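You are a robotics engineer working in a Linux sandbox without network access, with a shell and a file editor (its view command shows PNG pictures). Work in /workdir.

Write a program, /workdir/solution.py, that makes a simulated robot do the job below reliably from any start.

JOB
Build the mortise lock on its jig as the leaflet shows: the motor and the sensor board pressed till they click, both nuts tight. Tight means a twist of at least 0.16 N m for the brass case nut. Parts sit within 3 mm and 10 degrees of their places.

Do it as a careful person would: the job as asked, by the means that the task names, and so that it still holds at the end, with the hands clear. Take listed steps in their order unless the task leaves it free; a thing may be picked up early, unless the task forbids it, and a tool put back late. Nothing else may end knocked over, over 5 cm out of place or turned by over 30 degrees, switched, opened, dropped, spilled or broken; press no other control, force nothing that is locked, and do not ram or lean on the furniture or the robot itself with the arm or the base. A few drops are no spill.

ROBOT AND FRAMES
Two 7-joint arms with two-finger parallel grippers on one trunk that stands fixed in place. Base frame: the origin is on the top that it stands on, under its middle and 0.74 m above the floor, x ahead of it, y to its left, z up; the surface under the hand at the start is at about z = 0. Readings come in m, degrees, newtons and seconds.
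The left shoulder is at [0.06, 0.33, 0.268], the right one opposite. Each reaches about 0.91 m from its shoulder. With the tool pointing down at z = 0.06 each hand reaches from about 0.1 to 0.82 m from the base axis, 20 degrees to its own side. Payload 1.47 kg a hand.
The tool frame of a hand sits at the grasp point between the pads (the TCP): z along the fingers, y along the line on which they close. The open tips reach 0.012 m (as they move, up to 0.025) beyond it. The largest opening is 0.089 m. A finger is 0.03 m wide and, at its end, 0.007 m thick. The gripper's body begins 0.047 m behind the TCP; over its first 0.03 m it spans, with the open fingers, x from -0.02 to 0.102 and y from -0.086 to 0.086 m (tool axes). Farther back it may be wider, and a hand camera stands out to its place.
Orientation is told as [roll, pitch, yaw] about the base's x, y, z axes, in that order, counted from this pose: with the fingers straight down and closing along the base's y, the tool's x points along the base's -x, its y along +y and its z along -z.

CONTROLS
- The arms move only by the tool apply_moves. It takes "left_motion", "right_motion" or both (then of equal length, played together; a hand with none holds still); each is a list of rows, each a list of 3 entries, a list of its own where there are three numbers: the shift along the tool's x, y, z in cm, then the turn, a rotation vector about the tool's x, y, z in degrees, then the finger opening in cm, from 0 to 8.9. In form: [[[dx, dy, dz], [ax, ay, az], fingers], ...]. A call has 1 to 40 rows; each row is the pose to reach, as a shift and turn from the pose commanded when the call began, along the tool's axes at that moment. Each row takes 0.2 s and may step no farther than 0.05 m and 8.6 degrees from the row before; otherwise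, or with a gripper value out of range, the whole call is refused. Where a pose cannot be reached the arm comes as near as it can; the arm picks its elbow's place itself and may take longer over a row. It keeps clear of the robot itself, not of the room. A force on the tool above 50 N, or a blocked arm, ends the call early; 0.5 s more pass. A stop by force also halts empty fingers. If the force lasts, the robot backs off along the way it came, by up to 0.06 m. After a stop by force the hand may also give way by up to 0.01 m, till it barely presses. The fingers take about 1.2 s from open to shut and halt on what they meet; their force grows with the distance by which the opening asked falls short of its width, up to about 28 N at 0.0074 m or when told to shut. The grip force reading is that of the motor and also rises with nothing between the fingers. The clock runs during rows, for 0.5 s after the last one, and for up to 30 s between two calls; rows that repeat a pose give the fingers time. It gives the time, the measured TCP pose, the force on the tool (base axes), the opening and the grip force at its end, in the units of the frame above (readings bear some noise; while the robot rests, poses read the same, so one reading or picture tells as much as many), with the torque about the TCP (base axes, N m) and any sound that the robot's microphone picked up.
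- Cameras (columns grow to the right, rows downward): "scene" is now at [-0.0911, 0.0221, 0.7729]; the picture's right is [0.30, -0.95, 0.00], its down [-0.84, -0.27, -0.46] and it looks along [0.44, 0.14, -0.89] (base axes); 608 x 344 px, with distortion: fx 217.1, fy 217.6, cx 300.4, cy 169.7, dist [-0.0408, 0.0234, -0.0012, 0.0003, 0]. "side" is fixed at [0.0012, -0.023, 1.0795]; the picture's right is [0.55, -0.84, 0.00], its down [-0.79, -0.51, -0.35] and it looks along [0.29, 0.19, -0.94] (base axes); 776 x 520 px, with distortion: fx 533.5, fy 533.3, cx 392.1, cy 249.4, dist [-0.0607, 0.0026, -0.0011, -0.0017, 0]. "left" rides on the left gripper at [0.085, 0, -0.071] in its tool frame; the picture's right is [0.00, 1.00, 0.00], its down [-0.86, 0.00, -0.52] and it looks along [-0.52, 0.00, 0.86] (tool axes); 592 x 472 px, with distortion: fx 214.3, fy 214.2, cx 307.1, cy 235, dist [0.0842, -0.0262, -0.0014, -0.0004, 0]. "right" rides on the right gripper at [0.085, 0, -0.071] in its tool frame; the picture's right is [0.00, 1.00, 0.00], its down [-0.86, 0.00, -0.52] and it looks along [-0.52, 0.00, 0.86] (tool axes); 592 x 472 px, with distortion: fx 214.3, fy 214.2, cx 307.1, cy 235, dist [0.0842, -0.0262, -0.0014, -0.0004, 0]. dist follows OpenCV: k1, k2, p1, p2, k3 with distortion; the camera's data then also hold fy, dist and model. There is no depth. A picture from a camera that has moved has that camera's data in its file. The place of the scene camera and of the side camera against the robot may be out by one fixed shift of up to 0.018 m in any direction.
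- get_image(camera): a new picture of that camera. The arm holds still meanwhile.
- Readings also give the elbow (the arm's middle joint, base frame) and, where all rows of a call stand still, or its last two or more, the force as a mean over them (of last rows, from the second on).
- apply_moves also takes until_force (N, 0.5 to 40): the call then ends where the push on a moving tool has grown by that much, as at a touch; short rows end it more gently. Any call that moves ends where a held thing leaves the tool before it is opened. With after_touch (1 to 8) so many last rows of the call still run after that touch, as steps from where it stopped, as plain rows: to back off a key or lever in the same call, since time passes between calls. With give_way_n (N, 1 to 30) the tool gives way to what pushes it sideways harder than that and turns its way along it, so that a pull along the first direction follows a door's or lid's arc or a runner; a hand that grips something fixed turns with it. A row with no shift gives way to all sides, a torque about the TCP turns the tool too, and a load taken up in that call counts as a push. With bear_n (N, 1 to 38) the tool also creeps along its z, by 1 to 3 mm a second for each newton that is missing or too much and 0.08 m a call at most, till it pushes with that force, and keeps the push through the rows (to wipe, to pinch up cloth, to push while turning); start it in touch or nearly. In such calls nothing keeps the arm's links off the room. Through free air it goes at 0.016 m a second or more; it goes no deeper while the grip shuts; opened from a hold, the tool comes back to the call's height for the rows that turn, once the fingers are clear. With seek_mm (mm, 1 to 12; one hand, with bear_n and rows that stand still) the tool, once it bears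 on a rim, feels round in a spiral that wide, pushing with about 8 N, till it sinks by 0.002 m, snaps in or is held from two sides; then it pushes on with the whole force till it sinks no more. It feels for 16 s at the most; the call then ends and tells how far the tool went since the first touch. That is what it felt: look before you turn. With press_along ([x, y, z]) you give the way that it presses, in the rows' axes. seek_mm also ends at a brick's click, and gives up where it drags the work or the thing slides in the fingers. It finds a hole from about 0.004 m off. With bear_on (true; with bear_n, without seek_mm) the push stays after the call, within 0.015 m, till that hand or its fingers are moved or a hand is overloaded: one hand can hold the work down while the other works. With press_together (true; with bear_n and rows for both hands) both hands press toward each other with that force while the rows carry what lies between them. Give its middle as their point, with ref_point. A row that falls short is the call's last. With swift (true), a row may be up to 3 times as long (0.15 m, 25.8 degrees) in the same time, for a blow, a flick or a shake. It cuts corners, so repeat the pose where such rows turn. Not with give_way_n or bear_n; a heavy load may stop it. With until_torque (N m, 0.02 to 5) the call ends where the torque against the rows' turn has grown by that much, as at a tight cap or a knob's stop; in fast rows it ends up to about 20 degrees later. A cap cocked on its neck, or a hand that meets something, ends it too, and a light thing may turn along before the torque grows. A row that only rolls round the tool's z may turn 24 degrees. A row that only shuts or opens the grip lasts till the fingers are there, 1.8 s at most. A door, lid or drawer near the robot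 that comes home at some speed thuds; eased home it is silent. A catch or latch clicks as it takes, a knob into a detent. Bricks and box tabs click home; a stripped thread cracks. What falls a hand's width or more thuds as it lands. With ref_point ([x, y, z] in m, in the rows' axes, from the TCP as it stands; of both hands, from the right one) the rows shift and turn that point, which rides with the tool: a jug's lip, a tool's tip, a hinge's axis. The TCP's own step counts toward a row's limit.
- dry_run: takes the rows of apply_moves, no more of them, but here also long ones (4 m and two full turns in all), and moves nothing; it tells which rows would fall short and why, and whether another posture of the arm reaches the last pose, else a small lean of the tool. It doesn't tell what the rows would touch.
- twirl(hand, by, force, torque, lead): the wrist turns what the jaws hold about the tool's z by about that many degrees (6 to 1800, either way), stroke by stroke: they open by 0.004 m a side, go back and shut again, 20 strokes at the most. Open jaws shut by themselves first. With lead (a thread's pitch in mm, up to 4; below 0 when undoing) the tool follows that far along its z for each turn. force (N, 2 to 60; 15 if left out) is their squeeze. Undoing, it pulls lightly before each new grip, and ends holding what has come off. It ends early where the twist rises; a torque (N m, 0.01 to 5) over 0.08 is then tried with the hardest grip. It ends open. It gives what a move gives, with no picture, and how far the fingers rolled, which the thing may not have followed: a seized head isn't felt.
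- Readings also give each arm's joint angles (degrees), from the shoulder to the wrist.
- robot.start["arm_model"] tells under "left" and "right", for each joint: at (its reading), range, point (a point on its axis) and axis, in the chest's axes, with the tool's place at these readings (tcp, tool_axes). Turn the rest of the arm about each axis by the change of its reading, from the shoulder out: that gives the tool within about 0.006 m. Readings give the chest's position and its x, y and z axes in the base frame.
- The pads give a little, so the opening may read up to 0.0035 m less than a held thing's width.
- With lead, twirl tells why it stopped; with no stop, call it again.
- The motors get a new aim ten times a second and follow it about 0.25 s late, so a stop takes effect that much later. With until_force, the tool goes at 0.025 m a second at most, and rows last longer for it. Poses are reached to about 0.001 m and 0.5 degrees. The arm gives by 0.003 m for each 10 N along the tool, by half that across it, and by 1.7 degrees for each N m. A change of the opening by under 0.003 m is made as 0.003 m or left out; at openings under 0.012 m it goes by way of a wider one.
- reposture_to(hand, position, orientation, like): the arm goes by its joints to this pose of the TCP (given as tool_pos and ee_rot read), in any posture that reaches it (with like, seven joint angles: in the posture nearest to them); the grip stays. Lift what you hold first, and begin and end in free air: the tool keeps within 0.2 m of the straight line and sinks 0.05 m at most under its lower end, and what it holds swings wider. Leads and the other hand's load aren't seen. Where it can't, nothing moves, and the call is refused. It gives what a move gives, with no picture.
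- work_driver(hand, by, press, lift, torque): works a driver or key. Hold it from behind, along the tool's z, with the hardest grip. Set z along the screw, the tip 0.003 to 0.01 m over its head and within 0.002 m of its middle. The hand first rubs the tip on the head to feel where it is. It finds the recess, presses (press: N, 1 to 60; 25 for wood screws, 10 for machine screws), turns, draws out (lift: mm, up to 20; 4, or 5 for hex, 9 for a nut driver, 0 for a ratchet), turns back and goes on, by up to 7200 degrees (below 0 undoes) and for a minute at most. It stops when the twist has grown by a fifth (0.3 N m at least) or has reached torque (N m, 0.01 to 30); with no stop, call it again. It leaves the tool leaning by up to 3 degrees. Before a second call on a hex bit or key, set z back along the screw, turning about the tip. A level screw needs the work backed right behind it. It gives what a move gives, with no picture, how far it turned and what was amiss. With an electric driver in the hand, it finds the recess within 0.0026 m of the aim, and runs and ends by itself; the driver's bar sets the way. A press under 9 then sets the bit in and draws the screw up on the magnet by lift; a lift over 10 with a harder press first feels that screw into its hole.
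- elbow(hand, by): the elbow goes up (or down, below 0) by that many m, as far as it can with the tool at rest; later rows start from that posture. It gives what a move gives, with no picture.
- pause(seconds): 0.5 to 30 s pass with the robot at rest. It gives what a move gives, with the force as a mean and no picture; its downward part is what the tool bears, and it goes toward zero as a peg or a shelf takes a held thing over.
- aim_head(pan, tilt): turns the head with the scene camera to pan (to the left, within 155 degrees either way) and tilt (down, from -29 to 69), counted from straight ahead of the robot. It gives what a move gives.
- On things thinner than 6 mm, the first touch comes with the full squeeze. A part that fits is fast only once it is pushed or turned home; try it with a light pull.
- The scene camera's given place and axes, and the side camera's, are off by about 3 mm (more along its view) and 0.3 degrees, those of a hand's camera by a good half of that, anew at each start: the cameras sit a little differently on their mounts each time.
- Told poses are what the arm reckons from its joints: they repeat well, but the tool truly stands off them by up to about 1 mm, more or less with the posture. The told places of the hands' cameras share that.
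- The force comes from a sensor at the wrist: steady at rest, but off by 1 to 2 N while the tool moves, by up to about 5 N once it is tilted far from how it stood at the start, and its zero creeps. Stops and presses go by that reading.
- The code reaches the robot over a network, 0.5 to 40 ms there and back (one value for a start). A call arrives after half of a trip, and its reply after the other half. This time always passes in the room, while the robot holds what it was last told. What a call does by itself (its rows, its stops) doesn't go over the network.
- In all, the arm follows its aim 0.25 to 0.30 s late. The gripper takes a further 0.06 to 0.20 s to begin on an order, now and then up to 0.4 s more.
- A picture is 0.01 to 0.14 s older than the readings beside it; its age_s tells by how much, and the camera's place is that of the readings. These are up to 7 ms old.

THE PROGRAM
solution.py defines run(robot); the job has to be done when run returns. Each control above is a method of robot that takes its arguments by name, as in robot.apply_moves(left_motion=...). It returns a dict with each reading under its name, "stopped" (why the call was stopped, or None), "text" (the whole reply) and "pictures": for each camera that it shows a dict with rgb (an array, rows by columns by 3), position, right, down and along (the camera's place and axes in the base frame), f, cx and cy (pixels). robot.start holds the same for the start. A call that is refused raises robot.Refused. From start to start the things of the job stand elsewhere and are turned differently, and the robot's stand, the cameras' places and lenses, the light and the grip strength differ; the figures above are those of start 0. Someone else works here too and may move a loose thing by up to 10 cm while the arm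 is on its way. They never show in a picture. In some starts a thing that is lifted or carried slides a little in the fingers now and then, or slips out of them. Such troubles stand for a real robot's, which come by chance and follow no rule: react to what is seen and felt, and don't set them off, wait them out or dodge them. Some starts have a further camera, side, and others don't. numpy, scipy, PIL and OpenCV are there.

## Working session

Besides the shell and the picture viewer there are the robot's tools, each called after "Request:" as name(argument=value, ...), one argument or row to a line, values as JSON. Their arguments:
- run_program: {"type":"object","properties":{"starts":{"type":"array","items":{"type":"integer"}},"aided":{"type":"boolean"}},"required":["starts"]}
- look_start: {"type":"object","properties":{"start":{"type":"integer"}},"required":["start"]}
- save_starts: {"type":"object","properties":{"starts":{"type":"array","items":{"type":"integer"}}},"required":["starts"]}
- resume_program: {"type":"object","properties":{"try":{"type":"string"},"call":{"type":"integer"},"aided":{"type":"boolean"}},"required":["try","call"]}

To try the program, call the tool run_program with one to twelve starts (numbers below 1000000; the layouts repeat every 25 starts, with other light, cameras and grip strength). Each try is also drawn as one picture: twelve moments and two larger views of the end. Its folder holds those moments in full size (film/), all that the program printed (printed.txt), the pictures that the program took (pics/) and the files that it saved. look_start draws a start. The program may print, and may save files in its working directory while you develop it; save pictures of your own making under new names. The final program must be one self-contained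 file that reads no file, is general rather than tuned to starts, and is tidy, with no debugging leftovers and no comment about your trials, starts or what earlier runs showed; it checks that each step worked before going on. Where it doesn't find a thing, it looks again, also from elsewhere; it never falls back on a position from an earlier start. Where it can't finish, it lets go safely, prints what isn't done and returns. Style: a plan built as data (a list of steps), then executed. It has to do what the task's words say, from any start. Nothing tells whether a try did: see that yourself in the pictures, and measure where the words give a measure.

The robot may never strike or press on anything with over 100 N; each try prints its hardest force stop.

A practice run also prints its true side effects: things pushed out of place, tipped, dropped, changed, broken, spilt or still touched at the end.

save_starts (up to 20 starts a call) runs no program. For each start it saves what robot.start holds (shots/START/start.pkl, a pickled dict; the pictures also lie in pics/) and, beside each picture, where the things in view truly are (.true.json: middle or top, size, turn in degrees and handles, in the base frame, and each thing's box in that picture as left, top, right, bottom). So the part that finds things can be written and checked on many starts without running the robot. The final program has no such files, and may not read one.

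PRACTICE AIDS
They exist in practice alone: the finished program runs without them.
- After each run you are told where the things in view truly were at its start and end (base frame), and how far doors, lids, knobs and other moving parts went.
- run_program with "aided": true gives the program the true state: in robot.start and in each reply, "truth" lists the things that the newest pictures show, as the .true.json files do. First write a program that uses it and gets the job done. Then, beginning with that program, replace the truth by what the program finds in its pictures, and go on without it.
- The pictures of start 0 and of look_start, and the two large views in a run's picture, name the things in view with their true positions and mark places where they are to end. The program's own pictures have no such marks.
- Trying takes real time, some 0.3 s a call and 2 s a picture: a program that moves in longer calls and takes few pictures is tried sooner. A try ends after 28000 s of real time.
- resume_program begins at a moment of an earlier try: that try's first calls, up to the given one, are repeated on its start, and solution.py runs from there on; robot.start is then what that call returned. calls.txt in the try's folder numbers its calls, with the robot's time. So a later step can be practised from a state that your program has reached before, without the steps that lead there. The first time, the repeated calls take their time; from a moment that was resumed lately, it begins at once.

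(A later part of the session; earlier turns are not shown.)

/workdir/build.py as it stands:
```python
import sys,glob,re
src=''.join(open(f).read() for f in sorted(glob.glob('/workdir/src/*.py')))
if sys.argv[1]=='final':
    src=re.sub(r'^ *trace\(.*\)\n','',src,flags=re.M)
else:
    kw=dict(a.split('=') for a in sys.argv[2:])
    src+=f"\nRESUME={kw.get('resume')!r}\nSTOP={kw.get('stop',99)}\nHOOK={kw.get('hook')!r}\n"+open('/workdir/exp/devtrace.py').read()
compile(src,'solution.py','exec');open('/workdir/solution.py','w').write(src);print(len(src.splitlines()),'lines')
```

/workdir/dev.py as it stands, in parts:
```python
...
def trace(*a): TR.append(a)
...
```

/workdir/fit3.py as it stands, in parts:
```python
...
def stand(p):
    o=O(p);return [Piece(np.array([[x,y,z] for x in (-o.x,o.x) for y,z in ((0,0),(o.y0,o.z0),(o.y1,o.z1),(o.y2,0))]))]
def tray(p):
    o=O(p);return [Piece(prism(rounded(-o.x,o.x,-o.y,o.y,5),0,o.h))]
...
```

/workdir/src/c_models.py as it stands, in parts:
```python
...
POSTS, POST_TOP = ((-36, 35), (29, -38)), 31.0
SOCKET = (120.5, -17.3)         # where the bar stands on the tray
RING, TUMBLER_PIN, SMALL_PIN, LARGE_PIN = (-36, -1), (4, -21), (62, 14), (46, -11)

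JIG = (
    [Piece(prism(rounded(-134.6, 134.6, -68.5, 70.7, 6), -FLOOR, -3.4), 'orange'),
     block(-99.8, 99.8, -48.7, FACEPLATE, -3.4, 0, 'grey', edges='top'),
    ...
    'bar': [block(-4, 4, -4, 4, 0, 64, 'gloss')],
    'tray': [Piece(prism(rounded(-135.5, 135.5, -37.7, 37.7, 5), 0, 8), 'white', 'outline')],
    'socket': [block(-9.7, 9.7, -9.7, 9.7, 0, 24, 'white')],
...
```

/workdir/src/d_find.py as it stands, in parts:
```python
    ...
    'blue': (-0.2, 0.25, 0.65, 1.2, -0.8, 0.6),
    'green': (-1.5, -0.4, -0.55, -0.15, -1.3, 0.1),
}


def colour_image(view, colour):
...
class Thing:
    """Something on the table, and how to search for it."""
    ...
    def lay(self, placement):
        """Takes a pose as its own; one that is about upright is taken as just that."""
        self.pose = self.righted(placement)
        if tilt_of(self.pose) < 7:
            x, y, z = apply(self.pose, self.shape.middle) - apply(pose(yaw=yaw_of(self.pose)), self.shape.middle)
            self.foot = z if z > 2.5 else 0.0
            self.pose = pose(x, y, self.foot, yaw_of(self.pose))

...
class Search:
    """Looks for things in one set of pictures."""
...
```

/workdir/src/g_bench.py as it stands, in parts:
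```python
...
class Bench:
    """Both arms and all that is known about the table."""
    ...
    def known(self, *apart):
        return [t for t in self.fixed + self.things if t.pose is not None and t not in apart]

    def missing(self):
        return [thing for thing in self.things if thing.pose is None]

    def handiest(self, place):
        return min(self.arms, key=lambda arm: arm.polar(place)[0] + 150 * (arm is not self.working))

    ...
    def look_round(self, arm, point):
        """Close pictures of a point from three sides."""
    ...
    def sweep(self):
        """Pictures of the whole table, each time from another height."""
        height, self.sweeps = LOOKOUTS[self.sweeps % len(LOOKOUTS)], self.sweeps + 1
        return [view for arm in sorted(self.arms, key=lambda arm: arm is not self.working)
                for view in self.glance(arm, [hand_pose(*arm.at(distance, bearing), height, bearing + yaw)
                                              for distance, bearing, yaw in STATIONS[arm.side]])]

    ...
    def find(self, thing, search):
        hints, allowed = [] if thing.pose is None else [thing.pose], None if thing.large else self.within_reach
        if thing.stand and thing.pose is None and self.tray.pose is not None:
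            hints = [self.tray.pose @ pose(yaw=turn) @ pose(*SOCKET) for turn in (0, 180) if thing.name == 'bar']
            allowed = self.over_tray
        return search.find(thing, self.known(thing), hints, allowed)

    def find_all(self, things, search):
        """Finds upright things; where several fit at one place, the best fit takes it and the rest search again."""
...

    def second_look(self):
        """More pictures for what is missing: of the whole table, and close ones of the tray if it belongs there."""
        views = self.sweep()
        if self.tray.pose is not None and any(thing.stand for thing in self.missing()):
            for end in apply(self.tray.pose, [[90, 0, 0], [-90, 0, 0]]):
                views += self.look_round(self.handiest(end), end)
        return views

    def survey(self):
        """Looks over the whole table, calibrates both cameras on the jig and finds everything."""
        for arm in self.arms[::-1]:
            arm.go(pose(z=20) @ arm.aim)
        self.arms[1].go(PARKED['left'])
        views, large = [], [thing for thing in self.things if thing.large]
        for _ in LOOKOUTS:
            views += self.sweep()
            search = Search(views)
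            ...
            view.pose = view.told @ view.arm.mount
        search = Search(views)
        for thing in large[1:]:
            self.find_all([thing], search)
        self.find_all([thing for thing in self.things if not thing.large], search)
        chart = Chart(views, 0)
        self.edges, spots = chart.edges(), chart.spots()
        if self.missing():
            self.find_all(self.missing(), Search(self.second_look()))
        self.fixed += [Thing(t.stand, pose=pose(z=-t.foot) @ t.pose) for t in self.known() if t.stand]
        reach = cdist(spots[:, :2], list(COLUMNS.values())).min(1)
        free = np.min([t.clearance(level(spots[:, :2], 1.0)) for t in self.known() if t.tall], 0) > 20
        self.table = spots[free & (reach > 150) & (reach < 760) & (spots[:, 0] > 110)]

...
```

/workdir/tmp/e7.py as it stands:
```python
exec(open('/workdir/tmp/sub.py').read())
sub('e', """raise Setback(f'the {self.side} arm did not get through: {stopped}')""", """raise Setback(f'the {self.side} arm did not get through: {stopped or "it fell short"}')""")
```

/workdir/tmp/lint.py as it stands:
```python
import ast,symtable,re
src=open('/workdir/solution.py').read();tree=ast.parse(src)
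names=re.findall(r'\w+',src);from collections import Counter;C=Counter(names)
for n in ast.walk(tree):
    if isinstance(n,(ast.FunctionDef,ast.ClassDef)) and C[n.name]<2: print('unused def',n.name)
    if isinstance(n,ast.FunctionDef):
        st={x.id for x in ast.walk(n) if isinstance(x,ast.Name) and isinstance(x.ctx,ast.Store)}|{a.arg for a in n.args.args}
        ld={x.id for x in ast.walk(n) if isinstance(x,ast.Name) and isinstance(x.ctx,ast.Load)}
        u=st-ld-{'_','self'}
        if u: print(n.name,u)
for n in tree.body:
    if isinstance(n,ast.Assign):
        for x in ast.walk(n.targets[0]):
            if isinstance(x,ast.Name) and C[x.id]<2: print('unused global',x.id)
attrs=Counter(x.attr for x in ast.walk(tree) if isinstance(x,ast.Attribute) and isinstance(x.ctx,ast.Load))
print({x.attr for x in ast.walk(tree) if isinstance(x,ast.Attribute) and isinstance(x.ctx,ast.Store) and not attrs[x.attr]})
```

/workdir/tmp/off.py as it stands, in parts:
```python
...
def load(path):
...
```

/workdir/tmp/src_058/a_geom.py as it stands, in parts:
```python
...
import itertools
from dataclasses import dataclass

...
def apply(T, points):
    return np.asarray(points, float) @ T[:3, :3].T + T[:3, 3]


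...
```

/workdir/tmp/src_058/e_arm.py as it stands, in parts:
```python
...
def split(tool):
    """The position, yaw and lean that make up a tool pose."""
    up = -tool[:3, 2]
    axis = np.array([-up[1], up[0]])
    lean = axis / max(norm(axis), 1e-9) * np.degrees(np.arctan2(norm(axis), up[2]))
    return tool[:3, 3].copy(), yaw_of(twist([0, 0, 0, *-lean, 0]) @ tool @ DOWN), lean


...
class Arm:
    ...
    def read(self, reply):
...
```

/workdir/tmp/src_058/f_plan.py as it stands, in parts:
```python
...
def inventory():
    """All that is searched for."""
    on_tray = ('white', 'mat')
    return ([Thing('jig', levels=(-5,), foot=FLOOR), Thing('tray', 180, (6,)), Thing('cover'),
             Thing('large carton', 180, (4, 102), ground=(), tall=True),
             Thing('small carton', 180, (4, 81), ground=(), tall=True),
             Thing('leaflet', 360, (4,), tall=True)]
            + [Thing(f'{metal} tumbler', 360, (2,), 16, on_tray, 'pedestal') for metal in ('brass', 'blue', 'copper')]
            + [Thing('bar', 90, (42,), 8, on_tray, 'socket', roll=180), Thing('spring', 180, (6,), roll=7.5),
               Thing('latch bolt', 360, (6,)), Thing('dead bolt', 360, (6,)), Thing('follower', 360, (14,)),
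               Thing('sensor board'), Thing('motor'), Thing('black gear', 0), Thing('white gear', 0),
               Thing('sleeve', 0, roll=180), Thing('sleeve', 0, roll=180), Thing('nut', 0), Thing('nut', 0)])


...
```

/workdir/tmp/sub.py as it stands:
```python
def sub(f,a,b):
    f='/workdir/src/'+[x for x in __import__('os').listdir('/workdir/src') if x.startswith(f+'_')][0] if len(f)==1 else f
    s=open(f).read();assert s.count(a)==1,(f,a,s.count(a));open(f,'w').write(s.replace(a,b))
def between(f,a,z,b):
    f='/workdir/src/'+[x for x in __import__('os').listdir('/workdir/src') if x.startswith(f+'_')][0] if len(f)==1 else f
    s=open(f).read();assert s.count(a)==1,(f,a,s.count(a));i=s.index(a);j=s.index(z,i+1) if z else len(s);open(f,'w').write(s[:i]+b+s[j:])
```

```bash
cd /workdir; for r in 062_start124 062_start41; do echo $r; grep -v "play\|dry\|cand" runs/$r/trace.txt | awk '/forget/{f=1} f' | sed 's/  */ /g' | cut -c1-150; done
```

```text
062_start124
[90 102s] forget brass tumbler [327.18 343.73 16. 0. -91.75]
[90 102s] forget copper tumbler [331.16 448.23 16. 0. -91.15]
[90 102s] forget bar [351.76 572.84 8. 0. 88.73]
[90 102s] forget spring [421.66 637.44 -0. 0. 67.31]
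[90 102s] forget black gear [ 246.83 -151.54 0. 0. -0. ]
[90 102s] forget sleeve [167.55 211.59 -0. 0. 0. ]
[90 102s] forget sleeve [116.63 420.67 0. 0. -0. ]
[90 102s] forget nut [189.57 5.15 0. 0. -0. ]
[90 102s] forget nut [325.66 -97.49 0. 0. 0. ]
[173 197s] found nut (0.504, 0.76, array([189.76, 5.35, 0. , 0. , -0. ]))
[173 197s] found brass tumbler (0.466, 0.7, array([327.56, 342.27, 16. , 0. , -91.82]))
[173 197s] found nut (0.384, 0.69, array([325.76, -97.45, 0. , 0. , 0. ]))
[173 197s] found black gear (0.283, 0.64, array([ 246.83, -151.61, 0. , 0. , 0. ]))
[173 197s] found copper tumbler (0.282, 0.59, array([330.76, 446.28, 16. , 0. , -92. ]))
[173 197s] found bar (0.198, 0.56, array([353.27, 571.17, 8. , 0. , -3.52]))
[173 197s] found spring (0.194, 0.61, array([421.28, 636.94, -0. , 0. , 66.82]))
[173 197s] found sleeve (0.145, 0.76, array([116.78, 420.52, 0. , 0. , -0. ]))
[173 197s] found sleeve (0.109, 0.61, array([167.59, 210.8 , -0. , 0. , -0. ]))
[178 211s] end cpu 43 mem 635
062_start41
[90 97s] forget brass tumbler [442.94 310.3 16. 0. -88.44]
[90 97s] forget copper tumbler [439.33 413.45 16. 0. -87.89]
[90 97s] forget bar [451.88 540.4 8. 0. 5. ]
[90 97s] forget spring [183.31 442.63 -0. 0. 110.93]
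[90 97s] forget black gear [73.74 13.98 0. 0. -0. ]
[90 97s] forget sleeve [363.98 551.87 -0. 0. 0. ]
[90 97s] forget sleeve None
[90 97s] forget nut [585.62 -89.35 0. 0. -0. ]
[90 97s] forget nut [406.15 212.41 -0. 0. 0. ]
[173 189s] found brass tumbler (0.441, 0.7, array([442.92, 309.78, 16. , 0. , -87.49]))
[173 189s] found copper tumbler (0.412, 0.7, array([439.06, 413.64, 16. , 0. , -87.46]))
[173 189s] found nut (0.408, 0.75, array([406.54, 211.72, -0. , 0. , 0. ]))
[173 189s] found spring (0.38, 0.83, array([183.21, 442.56, -0. , 0. , 111.63]))
[173 189s] found black gear (0.364, 0.69, array([73.54, 13.66, 0. , 0. , -0. ]))
[173 189s] found sleeve (0.289, 0.65, array([364.41, 551.35, 0. , 0. , 0. ]))
[173 189s] found nut (0.268, 0.75, array([585.53, -89.19, 0. , 0. , 0. ]))
[173 189s] found bar (0.255, 0.59, array([452.22, 539.97, 8. , 0. , 4.13]))
[173 189s] found sleeve 0.0
[178 203s] end cpu 40 mem 641
```

```bash
cd /workdir; ls shots | tr '\n' ' '; cat > tmp/st3.py <<'EOF'
import glob,json,collections
for d in sorted(glob.glob('/workdir/shots/*'),key=lambda s:int(s.split('/')[-1])):
    seen={}
    for f in glob.glob(d+'/**/*.true.json',recursive=True):
        j=json.load(open(f));j=j if isinstance(j,list) else j.get('things',j)
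        for t in j:
            if 'foot_top_z' in t: seen[t['name'],tuple(t['centre'])]=t
    odd=[(k,t['foot_top_z'],t.get('tilt')) for k,t in seen.items() if 'tumbler' not in k[0] and 'bar' not in k[0] and (t['foot_top_z'][0]>0.002 or t.get('tilt',0)>3)]
    if odd: print(d,odd)
EOF
python tmp/st3.py; grep -H "sleeve" runs/0*_start{16,41,116}/printed.txt
```

```text
0 1 10 11 2 20 3 4 5 6 7 8 9 runs/036_start16/printed.txt:The sleeve is fitted, at attempt 1.
runs/036_start16/printed.txt:The sleeve is fitted, at attempt 1.
runs/047_start41/printed.txt:The sleeve is fitted, at attempt 1.
runs/047_start41/printed.txt:The sleeve is fitted, at attempt 1.
runs/058_start116/printed.txt:The sleeve is fitted, at attempt 1.
runs/058_start116/printed.txt:The sleeve is fitted, at attempt 1.
```

Request:
save_starts(
  starts=[16,41,66,91,12,13,14,15,17,18,19,21,22,23,24],
)

```text
shots/16: start.pkl, pics/000_scene.true.json, pics/000_right.true.json, pics/000_left.true.json, pics/000_side.true.json
shots/41: start.pkl, pics/000_scene.true.json, pics/000_right.true.json, pics/000_left.true.json, pics/000_side.true.json
shots/66: start.pkl, pics/000_scene.true.json, pics/000_right.true.json, pics/000_left.true.json, pics/000_side.true.json
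shots/91: start.pkl, pics/000_scene.true.json, pics/000_right.true.json, pics/000_left.true.json, pics/000_side.true.json
shots/12: start.pkl, pics/000_scene.true.json, pics/000_right.true.json, pics/000_left.true.json, pics/000_side.true.json
shots/13: start.pkl, pics/000_scene.true.json, pics/000_right.true.json, pics/000_left.true.json, pics/000_side.true.json
shots/14: start.pkl, pics/000_scene.true.json, pics/000_right.true.json, pics/000_left.true.json, pics/000_side.true.json
shots/15: start.pkl, pics/000_scene.true.json, pics/000_right.true.json, pics/000_left.true.json, pics/000_side.true.json
shots/17: start.pkl, pics/000_scene.true.json, pics/000_right.true.json, pics/000_left.true.json, pics/000_side.true.json
shots/18: start.pkl, pics/000_scene.true.json, pics/000_right.true.json, pics/000_left.true.json, pics/000_side.true.json
shots/19: start.pkl, pics/000_scene.true.json, pics/000_right.true.json, pics/000_left.true.json, pics/000_side.true.json
shots/21: start.pkl, pics/000_scene.true.json, pics/000_right.true.json, pics/000_left.true.json, pics/000_side.true.json
shots/22: start.pkl, pics/000_scene.true.json, pics/000_right.true.json, pics/000_left.true.json, pics/000_side.true.json
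shots/23: start.pkl, pics/000_scene.true.json, pics/000_right.true.json, pics/000_left.true.json, pics/000_side.true.json
shots/24: start.pkl, pics/000_scene.true.json, pics/000_right.true.json, pics/000_left.true.json, pics/000_side.true.json
```

```bash
cd /workdir; python tmp/st3.py; python - <<'EOF'
import glob,json
for s in (16,41,66,91):
    seen=set()
    for f in glob.glob(f'/workdir/shots/{s}/pics/*.true.json'):
        j=json.load(open(f));j=j if isinstance(j,list) else j.get('things',j)
        seen|={tuple(t['centre']) for t in j if 'sleeve' in t['name']}
    print(s,seen)
EOF
```

```text
/workdir/shots/13 [(('yellow spacer sleeve', (0.425, 0.483, 0.018)), [0.008, 0.028], 0)]
/workdir/shots/16 [(('yellow spacer sleeve', (0.453, 0.455, 0.018)), [0.008, 0.028], 0)]
/workdir/shots/41 [(('yellow spacer sleeve', (0.453, 0.455, 0.018)), [0.008, 0.028], 0)]
/workdir/shots/66 [(('yellow spacer sleeve', (0.453, 0.455, 0.018)), [0.008, 0.028], 0)]
/workdir/shots/91 [(('yellow spacer sleeve', (0.453, 0.455, 0.018)), [0.008, 0.028], 0)]
16 {(0.453, 0.455, 0.018), (0.365, 0.552, 0.01)}
41 {(0.453, 0.455, 0.018), (0.365, 0.552, 0.01)}
66 {(0.453, 0.455, 0.018), (0.365, 0.552, 0.01)}
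91 {(0.453, 0.455, 0.018), (0.365, 0.552, 0.01)}
```

```bash
cd /workdir; cat > tmp/e.py <<'EOF'
exec(open('/workdir/tmp/sub.py').read())
between('g','    def second_look(self','    def survey','''    def second_look(self):
        """Looks again for what is missing: over the whole table, and closely at the tray, where any part may stand."""
        views, ends = self.sweep(), [] if self.tray.pose is None else apply(self.tray.pose, [[90, 0, 0], [-90, 0, 0]])
        search = Search(views + [view for end in ends for view in self.look_round(self.handiest(end), end)])
        self.find_all(self.missing(), search)
        for thing in self.missing():
            if len(ends) and not (thing.large or thing.stand):
                fit = search.find(replace(thing, foot=TRAY_TOP, ground=ON_TRAY), self.known(), (), self.over_tray)
                trace('found', thing, fit)
                if fit.worth > 0.12:
                    thing.lay(fit.pose)

''')
sub('g','''            self.find_all(self.missing(), Search(self.second_look()))
''','''            self.second_look()
''')
sub('f','''    on_tray = ('white', 'mat')
''','')
sub('f',"16, on_tray, 'pedestal')","16, ON_TRAY, 'pedestal')")
sub('f','''[Thing('bar', 90, (42,), 8, on_tray, 'socket', roll=180)''','''[Thing('bar', 90, (42,), TRAY_TOP, ON_TRAY, 'socket', roll=180)''')
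sub('d','''    'green': (-1.5, -0.4, -0.55, -0.15, -1.3, 0.1),
}
''','''    'green': (-1.5, -0.4, -0.55, -0.15, -1.3, 0.1),
}
ON_TRAY = ('white', 'mat')      # the colours around a thing on the tray
''')
sub('c','''SOCKET = (120.5, -17.3)         # where the bar stands on the tray
RING, TUMBLER_PIN, SMALL_PIN, LARGE_PIN = (-36, -1), (4, -21), (62, 14), (46, -11)
''','''RING, TUMBLER_PIN, SMALL_PIN, LARGE_PIN = (-36, -1), (4, -21), (62, 14), (46, -11)
TRAY_TOP = 8.0
SOCKET = (120.5, -17.3)         # where the bar stands on the tray
''')
sub('c',"-37.7, 37.7, 5), 0, 8), 'white'","-37.7, 37.7, 5), 0, TRAY_TOP), 'white'")
sub('a',"import dataclass","import dataclass, replace")
EOF
python tmp/e.py; sed -n 1,25p src/a_geom.py
cat > tmp/hook124.py <<'EOF'
_sl = Bench.second_look
def _second(self):
    _sl(self)
    search = _S['search']
    for name in ('white gear', 'motor', 'nut', 'black gear', 'dead bolt', 'follower', 'sensor board', 'latch bolt', 'spring', 'sleeve'):
        t = next(t for t in self.things if t.name == name)
        trace('found', t, search.find(replace(t, pose=None, foot=TRAY_TOP, ground=ON_TRAY), self.known(), (), self.over_tray))
Bench.second_look = _second
_init = Search.__init__
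def _i(self, views): _init(self, views); _S['search'] = self
Search.__init__ = _i
EOF
python build.py dev stop=0 hook=/workdir/tmp/hook124.py
```

```text
"""Builds the motor mortise lock on its jig.

PLAN lists the leaflet's steps: each part with its seat, its grips and how it is finished. The hand cameras survey the
table and are calibrated on the jig; things are found by their colours and measured by laying models on their edges.
For each step a hand looks closely, grips the part, feels it down into its seat, presses or screws it home where the
step says so, and checks the result. A part that has moved or slipped is searched for, and one that lies awkwardly is
laid out anew.
"""
import contextlib
import functools
import itertools
from dataclasses import dataclass, replace

import cv2
import numpy as np
from scipy import ndimage
from scipy.spatial import ConvexHull, KDTree
from scipy.spatial.distance import cdist
from scipy.spatial.transform import Rotation


# ---------------------------------------------------------------- poses (mm, degrees)

def pose(x=0.0, y=0.0, z=0.0, yaw=0.0):
    return twist([x, y, z, 0.0, 0.0, yaw])
2259 lines
```

Request:
run_program(
  starts=[13,41],
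)

```text
start 13: the program ran to its end; ended at 221 s after 178 calls; force stops 0; side effects: none; picture: runs/064_start13/film.png
truly, at the start (base frame, m): brass latch bolt middle [0.21, 0.343, 0.009], turned -17.0 degrees; red bolt spring middle [0.286, 0.37, 0.006], turned -174.0 degrees; bronze follower middle [0.205, 0.255, 0.01], turned -7.0 degrees; steel dead bolt middle [0.235, 0.501, 0.009], turned -116.0 degrees; brass tumbler plate middle [0.418, 0.334, 0.018], turned -81.0 degrees; blue tumbler plate middle [0.41, 0.386, 0.018], turned -81.0 degrees; copper tumbler plate middle [0.402, 0.437, 0.018], turned -81.0 degrees; large white gear middle [0.415, 0.115, 0.008], turned -171.0 degrees; small black gear middle [0.142, 0.114, 0.008], turned -69.0 degrees; yellow spacer sleeve middle [0.425, 0.483, 0.018], turned 11.0 degrees; yellow spacer sleeve middle [0.493, 0.633, 0.01], turned -92.0 degrees; mortise case cover middle [0.443, -0.164, 0.014], turned 27.0 degrees; square handle bar middle [0.401, 0.562, 0.04], turned -81.0 degrees; brass case nut middle [0.295, -0.032, 0.009], turned -68.0 degrees; brass case nut middle [0.216, 0.169, 0.009], turned -35.0 degrees; worm drive motor middle [0.202, -0.085, 0.008], turned 136.0 degrees
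truly, at the end (base frame, m): brass latch bolt middle [0.21, 0.343, 0.009], turned -17.0 degrees; red bolt spring middle [0.286, 0.37, 0.006], turned -174.0 degrees; bronze follower middle [0.205, 0.255, 0.01], turned -7.0 degrees; steel dead bolt middle [0.235, 0.501, 0.009], turned -116.0 degrees; brass tumbler plate middle [0.418, 0.334, 0.018], turned -81.0 degrees; blue tumbler plate middle [0.41, 0.386, 0.018], turned -81.0 degrees; copper tumbler plate middle [0.402, 0.437, 0.018], turned -81.0 degrees; large white gear middle [0.415, 0.115, 0.008], turned -171.0 degrees; small black gear middle [0.142, 0.114, 0.008], turned -69.0 degrees; yellow spacer sleeve middle [0.425, 0.483, 0.018], turned 11.0 degrees; mortise case cover middle [0.443, -0.164, 0.014], turned 27.0 degrees; square handle bar middle [0.401, 0.562, 0.04], turned -81.0 degrees; brass case nut middle [0.295, -0.032, 0.009], turned -68.0 degrees; brass case nut middle [0.216, 0.169, 0.009], turned -35.0 degrees; worm drive motor middle [0.202, -0.085, 0.008], turned 136.0 degrees; bolt sensor board middle [0.411, -0.009, 0.008], turned 136.0 degrees

start 41: the program ran to its end; ended at 219 s after 178 calls; force stops 0; side effects: none; picture: runs/064_start41/film.png
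truly, at the start (base frame, m): brass latch bolt middle [0.277, 0.464, 0.009], turned 31.0 degrees; red bolt spring middle [0.184, 0.443, 0.006], turned 111.0 degrees; bronze follower middle [0.204, 0.291, 0.01], turned -146.0 degrees; steel dead bolt middle [0.249, 0.608, 0.009], turned 116.0 degrees; brass tumbler plate middle [0.443, 0.312, 0.018], turned -88.0 degrees; blue tumbler plate middle [0.441, 0.364, 0.018], turned -88.0 degrees; copper tumbler plate middle [0.439, 0.416, 0.018], turned -88.0 degrees; large white gear middle [0.408, -0.066, 0.008], turned -99.0 degrees; small black gear middle [0.075, 0.015, 0.008], turned -62.0 degrees; yellow spacer sleeve middle [0.365, 0.552, 0.01], turned -138.0 degrees; yellow spacer sleeve middle [0.453, 0.455, 0.018], turned -86.0 degrees; mortise case cover middle [0.339, -0.264, 0.014], turned -80.0 degrees; square handle bar middle [0.453, 0.541, 0.04], turned -88.0 degrees; brass case nut middle [0.407, 0.212, 0.009], turned 115.0 degrees; brass case nut middle [0.587, -0.09, 0.009], turned 148.0 degrees; worm drive motor middle [0.376, 0.014, 0.008], turned -89.0 degrees
truly, at the end (base frame, m): brass latch bolt middle [0.277, 0.464, 0.009], turned 31.0 degrees; red bolt spring middle [0.184, 0.443, 0.006], turned 111.0 degrees; bronze follower middle [0.204, 0.291, 0.01], turned -146.0 degrees; steel dead bolt middle [0.249, 0.608, 0.009], turned 116.0 degrees; brass tumbler plate middle [0.443, 0.312, 0.018], turned -88.0 degrees; blue tumbler plate middle [0.441, 0.364, 0.018], turned -88.0 degrees; copper tumbler plate middle [0.439, 0.416, 0.018], turned -88.0 degrees; large white gear middle [0.408, -0.066, 0.008], turned -99.0 degrees; small black gear middle [0.075, 0.015, 0.008], turned -62.0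 degrees; yellow spacer sleeve middle [0.365, 0.552, 0.01], turned -138.0 degrees; yellow spacer sleeve middle [0.453, 0.455, 0.018], turned -86.0 degrees; mortise case cover middle [0.339, -0.264, 0.014], turned -80.0 degrees; square handle bar middle [0.453, 0.541, 0.04], turned -88.0 degrees; brass case nut middle [0.407, 0.212, 0.009], turned 115.0 degrees; brass case nut middle [0.587, -0.09, 0.009], turned 148.0 degrees; worm drive motor middle [0.376, 0.014, 0.008], turned -89.0 degrees
```

```bash
cd /workdir; for r in 064_start13 064_start41; do echo $r; grep -v "play\|dry\|cand" runs/$r/trace.txt | tail -14 | sed 's/  */ /g' | cut -c1-150; done
```

```text
064_start13
[90 104s] found sleeve 0.0
[173 202s] found sleeve 0.0
[173 202s] found sleeve (0.475, 0.82, array([426.52, 483.82, 8. , 0. , 0. ]))
[173 202s] found white gear 0.0
[173 202s] found motor 0.0
[173 202s] found nut 0.0
[173 202s] found black gear 0.0
[173 202s] found dead bolt 0.0
[173 202s] found follower 0.0
[173 202s] found sensor board 0.0
[173 202s] found latch bolt 0.0
[173 202s] found spring 0.0
[173 202s] found sleeve 0.0
[178 221s] end cpu 55 mem 655
064_start41
[90 101s] found sleeve 0.0
[173 199s] found sleeve 0.0
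[173 199s] found sleeve (0.462, 0.77, array([452.41, 454.32, 8. , 0. , 0. ]))
[173 199s] found white gear 0.0
[173 199s] found motor 0.0
[173 199s] found nut 0.0
[173 199s] found black gear 0.0
[173 199s] found dead bolt 0.0
[173 199s] found follower 0.0
[173 199s] found sensor board 0.0
[173 199s] found latch bolt 0.0
[173 199s] found spring 0.0
[173 199s] found sleeve 0.0
[178 219s] end cpu 56 mem 662
```

```bash
cd /workdir; python build.py final; python tmp/lint.py; awk 'length>120' solution.py | wc -l; cp solution.py tmp/final_065.py
```

```text
2115 lines
_candidates {'row'}
set()
0
```

Request:
run_program(
  starts=[138,141,149,125,126,127],
)

```text
start 138: the program ran to its end; ended at 1248 s after 818 calls; force stops 0; side effects: none; picture: runs/065_start138/film.png
truly, at the start (base frame, m): brass latch bolt middle [0.21, 0.343, 0.009], turned -17.0 degrees; red bolt spring middle [0.286, 0.37, 0.006], turned -174.0 degrees; bronze follower middle [0.205, 0.255, 0.01], turned -7.0 degrees; steel dead bolt middle [0.235, 0.501, 0.009], turned -116.0 degrees; brass tumbler plate middle [0.418, 0.334, 0.018], turned -81.0 degrees; blue tumbler plate middle [0.41, 0.386, 0.018], turned -81.0 degrees; copper tumbler plate middle [0.402, 0.437, 0.018], turned -81.0 degrees; large white gear middle [0.415, 0.115, 0.008], turned -171.0 degrees; small black gear middle [0.142, 0.114, 0.008], turned -69.0 degrees; yellow spacer sleeve middle [0.425, 0.483, 0.018], turned 11.0 degrees; yellow spacer sleeve middle [0.493, 0.633, 0.01], turned -92.0 degrees; mortise case cover middle [0.443, -0.164, 0.014], turned 27.0 degrees; square handle bar middle [0.401, 0.562, 0.04], turned -81.0 degrees; brass case nut middle [0.295, -0.032, 0.009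], turned -68.0 degrees; brass case nut middle [0.216, 0.169, 0.009], turned -35.0 degrees; worm drive motor middle [0.202, -0.085, 0.008], turned 136.0 degrees
truly, at the end (base frame, m): brass latch bolt middle [0.322, 0.24, 0.024], turned -90.0 degrees; red bolt spring middle [0.277, 0.241, 0.021], turned 90.0 degrees; bronze follower middle [0.304, 0.219, 0.025], turned -89.0 degrees; steel dead bolt middle [0.308, 0.166, 0.024], turned -90.0 degrees; brass tumbler plate middle [0.3, 0.168, 0.021], turned -90.0 degrees; blue tumbler plate middle [0.299, 0.168, 0.025], turned -90.0 degrees; copper tumbler plate middle [0.3, 0.168, 0.029], turned -89.0 degrees; large white gear middle [0.293, 0.124, 0.023], turned -156.0 degrees; small black gear middle [0.318, 0.108, 0.023], turned -98.0 degrees; yellow spacer sleeve middle [0.266, 0.141, 0.025], turned 154.0 degrees; yellow spacer sleeve middle [0.34, 0.206, 0.025], turned -153.0 degrees; mortise case cover middle [0.304, 0.171, 0.033], turned -90.0 degrees; square handle bar middle [0.304, 0.206, 0.047], turned -89.0 degrees; brass case nut middle [0.339, 0.206, 0.046], turned -127.0 degrees; brass case nut middle [0.266, 0.141, 0.046], turned 167.0 degrees; worm drive motor middle [0.297, 0.091, 0.023], turned -89.0 degrees
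The spring is fitted, at attempt 1.
The latch bolt is fitted, at attempt 2.
The dead bolt is fitted, at attempt 1.
The follower is fitted, at attempt 1.
The brass tumbler is fitted, at attempt 1.
The blue tumbler is fitted, at attempt 1.
The copper tumbler is fitted, at attempt 1.
The sensor board is fitted, at attempt 1.
The motor is fitted, at attempt 1.
The black gear is fitted, at attempt 1.
The white gear is fitted, at attempt 1.
The sleeve is fitted, at attempt 1.
The sleeve is fitted, at attempt 1.
The cover is fitted, at attempt 1.
The nut is fitted, at attempt 1.
The nut is fitted, at attempt 1.
The bar is fitted, at attempt 1.

start 141: the program ran to its end; ended at 1375 s after 949 calls; force stops 1, the hardest at 50 N; side effects: none; picture: runs/065_start141/film.png
truly, at the start (base frame, m): brass latch bolt middle [0.277, 0.464, 0.009], turned 31.0 degrees; red bolt spring middle [0.184, 0.443, 0.006], turned 111.0 degrees; bronze follower middle [0.204, 0.291, 0.01], turned -146.0 degrees; steel dead bolt middle [0.249, 0.608, 0.009], turned 116.0 degrees; brass tumbler plate middle [0.443, 0.312, 0.018], turned -88.0 degrees; blue tumbler plate middle [0.441, 0.364, 0.018], turned -88.0 degrees; copper tumbler plate middle [0.439, 0.416, 0.018], turned -88.0 degrees; large white gear middle [0.408, -0.066, 0.008], turned -99.0 degrees; small black gear middle [0.075, 0.015, 0.008], turned -62.0 degrees; yellow spacer sleeve middle [0.365, 0.552, 0.01], turned -138.0 degrees; yellow spacer sleeve middle [0.453, 0.455, 0.018], turned -86.0 degrees; mortise case cover middle [0.339, -0.264, 0.014], turned -80.0 degrees; square handle bar middle [0.453, 0.541, 0.04], turned -88.0 degrees; brass case nut middle [0.407, 0.212, 0.009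], turned 115.0 degrees; brass case nut middle [0.587, -0.09, 0.009], turned 148.0 degrees; worm drive motor middle [0.376, 0.014, 0.008], turned -89.0 degrees
truly, at the end (base frame, m): brass latch bolt middle [0.322, 0.24, 0.024], turned -90.0 degrees; red bolt spring middle [0.277, 0.241, 0.021], turned 90.0 degrees; bronze follower middle [0.303, 0.219, 0.025], turned -89.0 degrees; steel dead bolt middle [0.308, 0.166, 0.024], turned -90.0 degrees; brass tumbler plate middle [0.3, 0.168, 0.021], turned -90.0 degrees; blue tumbler plate middle [0.3, 0.168, 0.025], turned -90.0 degrees; copper tumbler plate middle [0.299, 0.168, 0.029], turned -89.0 degrees; small black gear middle [0.318, 0.108, 0.023], turned -86.0 degrees; yellow spacer sleeve middle [0.34, 0.206, 0.025], turned -167.0 degrees; yellow spacer sleeve middle [0.266, 0.141, 0.025], turned -131.0 degrees; mortise case cover middle [0.304, 0.17, 0.033], turned -90.0 degrees; square handle bar middle [0.303, 0.205, 0.047], turned -179.0 degrees; brass case nut middle [0.266, 0.141, 0.046], turned 47.0 degrees; brass case nut middle [0.339, 0.206, 0.046], turned 91.0 degrees; worm drive motor middle [0.297, 0.091, 0.023], turned -91.0 degrees; bolt sensor board middle [0.344, 0.124, 0.023], turned -91.0 degrees
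The spring is fitted, at attempt 2.
The latch bolt is fitted, at attempt 1.
The dead bolt is fitted, at attempt 1.
The follower is fitted, at attempt 2.
The brass tumbler is fitted, at attempt 1.
The blue tumbler is fitted, at attempt 1.
The copper tumbler is fitted, at attempt 1.
The sensor board is fitted, at attempt 1.
The motor is fitted, at attempt 1.
Setback: the black gear is not rightly between the fingers.
The black gear is fitted, at attempt 3.
The white gear is fitted, at attempt 1.
The sleeve is fitted, at attempt 1.
The sleeve is fitted, at attempt 1.
The cover is fitted, at attempt 1.
Setback: the nut does not get tight.
The nut is fitted, at attempt 3.
The nut is fitted, at attempt 1.
The bar is fitted, at attempt 1.

start 149: the program ran to its end; ended at 1170 s after 754 calls; force stops 0; side effects: none; picture: runs/065_start149/film.png
truly, at the start (base frame, m): brass latch bolt middle [0.486, 0.587, 0.009], turned 65.0 degrees; red bolt spring middle [0.421, 0.637, 0.006], turned -113.0 degrees; bronze follower middle [0.473, 0.48, 0.01], turned -87.0 degrees; steel dead bolt middle [0.426, 0.196, 0.009], turned 105.0 degrees; brass tumbler plate middle [0.328, 0.344, 0.018], turned -92.0 degrees; blue tumbler plate middle [0.329, 0.396, 0.018], turned -92.0 degrees; copper tumbler plate middle [0.331, 0.448, 0.018], turned -92.0 degrees; large white gear middle [0.32, -0.033, 0.008], turned -154.0 degrees; small black gear middle [0.248, -0.151, 0.008], turned -145.0 degrees; yellow spacer sleeve middle [0.167, 0.211, 0.01], turned 126.0 degrees; mortise case cover middle [0.508, -0.127, 0.014], turned -167.0 degrees; square handle bar middle [0.353, 0.571, 0.04], turned -92.0 degrees; brass case nut middle [0.326, -0.097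, 0.009], turned 48.0 degrees; brass case nut middle [0.191, 0.006, 0.009], turned -139.0 degrees; worm drive motor middle [0.445, 0.087, 0.008], turned 77.0 degrees; bolt sensor board middle [0.215, -0.249, 0.008], turned 104.0 degrees
truly, at the end (base frame, m): brass latch bolt middle [0.321, 0.24, 0.024], turned -90.0 degrees; red bolt spring middle [0.275, 0.24, 0.021], turned 89.0 degrees; bronze follower middle [0.303, 0.22, 0.025], turned -91.0 degrees; steel dead bolt middle [0.308, 0.166, 0.024], turned -89.0 degrees; brass tumbler plate middle [0.299, 0.168, 0.021], turned -91.0 degrees; blue tumbler plate middle [0.299, 0.168, 0.025], turned -91.0 degrees; copper tumbler plate middle [0.299, 0.168, 0.029], turned -91.0 degrees; large white gear middle [0.293, 0.124, 0.023], turned -109.0 degrees; small black gear middle [0.318, 0.108, 0.023], turned -175.0 degrees; yellow spacer sleeve middle [0.34, 0.206, 0.025], turned -173.0 degrees; mortise case cover middle [0.304, 0.169, 0.033], turned -90.0 degrees; square handle bar middle [0.303, 0.206, 0.047], turned 179.0 degrees; brass case nut middle [0.339, 0.206, 0.046], turned 0.0 degrees; brass case nut middle [0.266, 0.141, 0.046], turned 158.0 degrees; worm drive motor middle [0.297, 0.091, 0.023], turned -90.0 degrees; bolt sensor board middle [0.344, 0.124, 0.023], turned -89.0 degrees
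The spring is fitted, at attempt 1.
The latch bolt is fitted, at attempt 1.
The dead bolt is fitted, at attempt 1.
The follower is fitted, at attempt 1.
The brass tumbler is fitted, at attempt 1.
The blue tumbler is fitted, at attempt 1.
The copper tumbler is fitted, at attempt 1.
The sensor board is fitted, at attempt 1.
The motor is fitted, at attempt 1.
The black gear is fitted, at attempt 1.
The white gear is fitted, at attempt 1.
The sleeve is fitted, at attempt 2.
The sleeve is fitted, at attempt 2.
The cover is fitted, at attempt 1.
The nut is fitted, at attempt 1.
The nut is fitted, at attempt 1.
The bar is fitted, at attempt 1.

start 125: the program ran to its end; ended at 1134 s after 743 calls; force stops 0; side effects: none; picture: runs/065_start125/film.png
truly, at the start (base frame, m): brass latch bolt middle [0.507, 0.427, 0.009], turned -37.0 degrees; red bolt spring middle [0.443, 0.237, 0.006], turned -137.0 degrees; bronze follower middle [0.248, 0.515, 0.01], turned -23.0 degrees; steel dead bolt middle [0.369, 0.696, 0.009], turned 105.0 degrees; brass tumbler plate middle [0.402, 0.358, 0.018], turned -80.0 degrees; blue tumbler plate middle [0.393, 0.41, 0.018], turned -80.0 degrees; copper tumbler plate middle [0.384, 0.461, 0.018], turned -80.0 degrees; large white gear middle [0.228, -0.042, 0.008], turned -8.0 degrees; small black gear middle [0.427, -0.151, 0.008], turned 179.0 degrees; yellow spacer sleeve middle [0.384, 0.642, 0.01], turned 157.0 degrees; yellow spacer sleeve middle [0.249, 0.409, 0.01], turned -5.0 degrees; mortise case cover middle [0.427, 0.021, 0.014], turned -97.0 degrees; square handle bar middle [0.379, 0.586, 0.04], turned -80.0 degrees; brass case nut middle [0.475, -0.119, 0.009], turned 1.0 degrees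; brass case nut middle [0.36, -0.202, 0.009], turned -80.0 degrees; worm drive motor middle [0.147, -0.217, 0.008], turned -175.0 degrees
truly, at the end (base frame, m): brass latch bolt middle [0.321, 0.24, 0.024], turned -90.0 degrees; red bolt spring middle [0.277, 0.24, 0.021], turned -89.0 degrees; bronze follower middle [0.304, 0.219, 0.025], turned -90.0 degrees; steel dead bolt middle [0.309, 0.166, 0.024], turned -90.0 degrees; brass tumbler plate middle [0.3, 0.168, 0.021], turned -90.0 degrees; blue tumbler plate middle [0.3, 0.168, 0.025], turned -90.0 degrees; copper tumbler plate middle [0.3, 0.168, 0.029], turned -90.0 degrees; large white gear middle [0.293, 0.124, 0.023], turned 37.0 degrees; small black gear middle [0.318, 0.108, 0.023], turned 136.0 degrees; yellow spacer sleeve middle [0.266, 0.141, 0.025], turned 112.0 degrees; yellow spacer sleeve middle [0.34, 0.206, 0.025], turned 56.0 degrees; mortise case cover middle [0.304, 0.17, 0.033], turned -90.0 degrees; square handle bar middle [0.304, 0.206, 0.047], turned 180.0 degrees; brass case nut middle [0.266, 0.141, 0.046], turned -61.0 degrees; brass case nut middle [0.339, 0.206, 0.046], turned -134.0 degrees; worm drive motor middle [0.297, 0.091, 0.023], turned -89.0 degrees
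The spring is fitted, at attempt 1.
The latch bolt is fitted, at attempt 1.
The dead bolt is fitted, at attempt 1.
The follower is fitted, at attempt 1.
The brass tumbler is fitted, at attempt 1.
The blue tumbler is fitted, at attempt 1.
The copper tumbler is fitted, at attempt 1.
The sensor board is fitted, at attempt 1.
The motor is fitted, at attempt 2.
The black gear is fitted, at attempt 1.
The white gear is fitted, at attempt 1.
The sleeve is fitted, at attempt 1.
The sleeve is fitted, at attempt 1.
The cover is fitted, at attempt 1.
The nut is fitted, at attempt 1.
The nut is fitted, at attempt 1.
The bar is fitted, at attempt 1.

start 126: the program ran to its end; ended at 1134 s after 741 calls; force stops 0; side effects: none; picture: runs/065_start126/film.png
truly, at the start (base frame, m): brass latch bolt middle [0.419, 0.195, 0.009], turned -1.0 degrees; red bolt spring middle [0.281, 0.47, 0.006], turned -143.0 degrees; bronze follower middle [0.186, 0.162, 0.01], turned -75.0 degrees; steel dead bolt middle [0.516, 0.524, 0.009], turned -18.0 degrees; brass tumbler plate middle [0.373, 0.371, 0.018], turned -101.0 degrees; blue tumbler plate middle [0.382, 0.422, 0.018], turned -101.0 degrees; copper tumbler plate middle [0.392, 0.473, 0.018], turned -101.0 degrees; large white gear middle [0.266, -0.197, 0.008], turned 164.0 degrees; small black gear middle [0.397, -0.172, 0.008], turned 51.0 degrees; yellow spacer sleeve middle [0.187, 0.495, 0.01], turned 151.0 degrees; yellow spacer sleeve middle [0.408, 0.256, 0.01], turned -7.0 degrees; mortise case cover middle [0.505, -0.193, 0.014], turned 89.0 degrees; square handle bar middle [0.433, 0.592, 0.04], turned -101.0 degrees; brass case nut middle [0.199, 0.068, 0.009], turned -56.0 degrees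; brass case nut middle [0.389, -0.081, 0.009], turned -87.0 degrees; worm drive motor middle [0.458, 0.065, 0.008], turned -12.0 degrees
truly, at the end (base frame, m): brass latch bolt middle [0.322, 0.24, 0.024], turned -90.0 degrees; red bolt spring middle [0.276, 0.239, 0.021], turned 89.0 degrees; bronze follower middle [0.304, 0.219, 0.025], turned -90.0 degrees; steel dead bolt middle [0.309, 0.166, 0.024], turned -90.0 degrees; brass tumbler plate middle [0.3, 0.168, 0.021], turned -91.0 degrees; blue tumbler plate middle [0.3, 0.168, 0.025], turned -91.0 degrees; copper tumbler plate middle [0.299, 0.168, 0.029], turned -90.0 degrees; large white gear middle [0.293, 0.124, 0.023], turned 119.0 degrees; small black gear middle [0.318, 0.108, 0.023], turned 7.0 degrees; yellow spacer sleeve middle [0.34, 0.206, 0.025], turned 9.0 degrees; mortise case cover middle [0.304, 0.17, 0.033], turned -90.0 degrees; square handle bar middle [0.304, 0.206, 0.047], turned 180.0 degrees; brass case nut middle [0.339, 0.206, 0.046], turned -108.0 degrees; brass case nut middle [0.266, 0.141, 0.046], turned -143.0 degrees; worm drive motor middle [0.297, 0.091, 0.023], turned -90.0 degrees; bolt sensor board middle [0.344, 0.124, 0.023], turned -91.0 degrees
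The spring is fitted, at attempt 1.
The latch bolt is fitted, at attempt 1.
The dead bolt is fitted, at attempt 2.
The follower is fitted, at attempt 1.
The brass tumbler is fitted, at attempt 1.
The blue tumbler is fitted, at attempt 1.
The copper tumbler is fitted, at attempt 1.
The sensor board is fitted, at attempt 1.
The motor is fitted, at attempt 1.
The black gear is fitted, at attempt 1.
The white gear is fitted, at attempt 1.
The sleeve is fitted, at attempt 1.
The sleeve is fitted, at attempt 1.
The cover is fitted, at attempt 1.
The nut is fitted, at attempt 1.
The nut is fitted, at attempt 1.
The bar is fitted, at attempt 1.

start 127: the program ran to its end; ended at 1367 s after 865 calls; force stops 0; side effects: none; picture: runs/065_start127/film.png
truly, at the start (base frame, m): brass latch bolt middle [0.205, 0.382, 0.009], turned -11.0 degrees; red bolt spring middle [0.228, 0.546, 0.006], turned 117.0 degrees; bronze follower middle [0.503, 0.472, 0.01], turned 89.0 degrees; steel dead bolt middle [0.313, 0.664, 0.009], turned 143.0 degrees; brass tumbler plate middle [0.415, 0.352, 0.018], turned -90.0 degrees; blue tumbler plate middle [0.415, 0.404, 0.018], turned -90.0 degrees; copper tumbler plate middle [0.415, 0.456, 0.018], turned -90.0 degrees; large white gear middle [0.441, 0.18, 0.008], turned -177.0 degrees; small black gear middle [0.388, 0.079, 0.008], turned 135.0 degrees; yellow spacer sleeve middle [0.465, 0.298, 0.01], turned 83.0 degrees; yellow spacer sleeve middle [0.474, 0.385, 0.01], turned -52.0 degrees; mortise case cover middle [0.513, -0.238, 0.014], turned 90.0 degrees; square handle bar middle [0.433, 0.58, 0.04], turned -90.0 degrees; brass case nut middle [0.213, -0.036, 0.009], turned 35.0 degrees; brass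 case nut middle [0.464, -0.008, 0.009], turned 88.0 degrees; worm drive motor middle [0.156, -0.156, 0.008], turned 162.0 degrees
truly, at the end (base frame, m): brass latch bolt middle [0.322, 0.24, 0.024], turned -90.0 degrees; bronze follower middle [0.303, 0.219, 0.025], turned -91.0 degrees; steel dead bolt middle [0.308, 0.166, 0.024], turned -90.0 degrees; brass tumbler plate middle [0.299, 0.168, 0.021], turned -90.0 degrees; blue tumbler plate middle [0.299, 0.169, 0.025], turned -90.0 degrees; copper tumbler plate middle [0.3, 0.168, 0.029], turned -90.0 degrees; large white gear middle [0.293, 0.124, 0.023], turned -176.0 degrees; small black gear middle [0.318, 0.108, 0.023], turned -168.0 degrees; yellow spacer sleeve middle [0.266, 0.141, 0.025], turned 38.0 degrees; yellow spacer sleeve middle [0.34, 0.206, 0.025], turned -68.0 degrees; mortise case cover middle [0.303, 0.171, 0.033], turned -90.0 degrees; square handle bar middle [0.303, 0.206, 0.047], turned -91.0 degrees; brass case nut middle [0.339, 0.206, 0.046], turned -21.0 degrees; brass case nut middle [0.266, 0.141, 0.046], turned 70.0 degrees; bolt sensor board middle [0.344, 0.124, 0.023], turned -90.0 degrees; gear carton middle [0.65, -0.3, 0.045], turned -86.0 degrees
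The spring rocks in its seat.
The spring is fitted, at attempt 1.
The latch bolt is fitted, at attempt 2.
The dead bolt is fitted, at attempt 1.
The follower is fitted, at attempt 2.
The brass tumbler is fitted, at attempt 1.
The blue tumbler is fitted, at attempt 1.
The copper tumbler is fitted, at attempt 1.
The sensor board is fitted, at attempt 1.
The motor is fitted, at attempt 1.
The black gear is fitted, at attempt 1.
The white gear is fitted, at attempt 1.
The sleeve is fitted, at attempt 1.
The sleeve is fitted, at attempt 1.
The cover is fitted, at attempt 1.
The nut is fitted, at attempt 1.
Setback: the nut slipped in the fingers.
The nut is fitted, at attempt 3.
The bar has slid in the fingers.
The bar is fitted, at attempt 1.
```

```bash
cd /workdir; grep -n twirl runs/065_start141/calls.txt; sed -n 715,800p runs/065_start141/calls.txt | awk '{printf "%s:%s:%s ", $1,$2,substr($4,1,5)}'; echo; ls runs/065_start141/pics | grep png | tail -48 | tr '\n' ' '; cat mont.py
```

```text
829:829 1000.1 s twirl
831:831 1071.7 s twirl
863:863 1147.6 s twirl
896:896 1235.0 s twirl
898:898 1299.3 s twirl
900:900 1327.0 s twirl
715:805.7:apply 716:807.0:apply 717:808.4:apply 718:808.4:get_i 719:809.4:apply 720:810.5:apply 721:810.6:dry_r 722:810.9:dry_r 723:814.1:apply 724:814.1:get_i 725:814.2:dry_r 726:815.3:apply 727:815.3:get_i 728:821.9:apply 729:822.9:apply 730:824.2:apply 731:825.4:apply 732:826.8:apply 733:826.9:dry_r 734:827.8:apply 735:827.8:get_i 736:828.0:dry_r 737:829.1:apply 738:829.1:get_i 739:829.4:dry_r 740:835.4:apply 741:836.4:elbow 742:836.4:dry_r 743:838.0:apply 744:838.0:dry_r 745:838.0:dry_r 746:840.0:apply 747:840.0:get_i 748:840.1:dry_r 749:841.2:apply 750:841.2:get_i 751:843.8:apply 752:845.4:apply 753:846.7:apply 754:846.7:get_i 755:847.7:apply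 756:848.9:apply 757:849.0:dry_r 758:849.6:dry_r 759:853.6:apply 760:854.5:elbow 761:854.5:get_i 762:854.6:dry_r 763:855.8:apply 764:855.8:get_i 765:864.1:apply 766:865.5:apply 767:866.8:apply 768:868.0:apply 769:869.2:apply 770:869.2:dry_r 771:870.2:apply 772:870.2:get_i 773:870.3:dry_r 774:871.5:apply 775:871.5:get_i 776:881.3:dry_r 777:882.4:apply 778:882.5:dry_r 779:882.5:dry_r 780:885.7:apply 781:886.5:elbow 782:886.6:get_i 783:886.7:dry_r 784:889.7:apply 785:889.7:get_i 786:892.2:apply 787:893.8:apply 788:895.2:apply 789:895.2:get_i 790:896.1:apply 791:897.7:apply 792:897.9:dry_r 793:898.0:dry_r 794:899.3:apply 795:899.3:get_i 796:901.4:apply 797:903.4:apply 798:904.4:apply 799:905.7:apply 800:906.9:apply 
739_left.png 748_left.png 751_left.png 758_left.png 761_left.png 765_left.png 772_left.png 775_left.png 783_left.png 786_left.png 795_right.png 798_right.png 802_right.png 810_right.png 813_right.png 821_right.png 824_right.png 831_right.png 834_right.png 838_right.png 845_right.png 860_left.png 863_left.png 867_left.png 874_left.png 877_left.png 892_left.png 896_left.png 900_left.png 907_left.png 910_left.png 914_left.png 921_left.png 924_left.png 930_left.png 933_left.png 937_left.png 944_left.png 947_left.png 961_left.png 964_left.png 971_left.png 974_left.png 978_left.png 985_left.png 988_left.png 996_left.png 999_left.png import sys,cv2,numpy as np
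def mont(files,cols,scale=1.0,out='tmp/m.png'):
    ims=[cv2.imread(f) if isinstance(f,str) else f for f in files]
    ims=[i for i in ims if i is not None]
    ims=[cv2.resize(i,None,fx=scale,fy=scale,interpolation=cv2.INTER_CUBIC if scale>1 else cv2.INTER_AREA) for i in ims]
    h=max(i.shape[0] for i in ims);w=max(i.shape[1] for i in ims)
    rows=(len(ims)+cols-1)//cols
    M=np.zeros((rows*h,cols*w,3),np.uint8)
    for k,i in enumerate(ims):
        M[k//cols*h:k//cols*h+i.shape[0],k%cols*w:k%cols*w+i.shape[1]]=i
    cv2.imwrite(out,M)
if __name__=='__main__':
    mont(sys.argv[4:],int(sys.argv[2]),float(sys.argv[3]),sys.argv[1])
```

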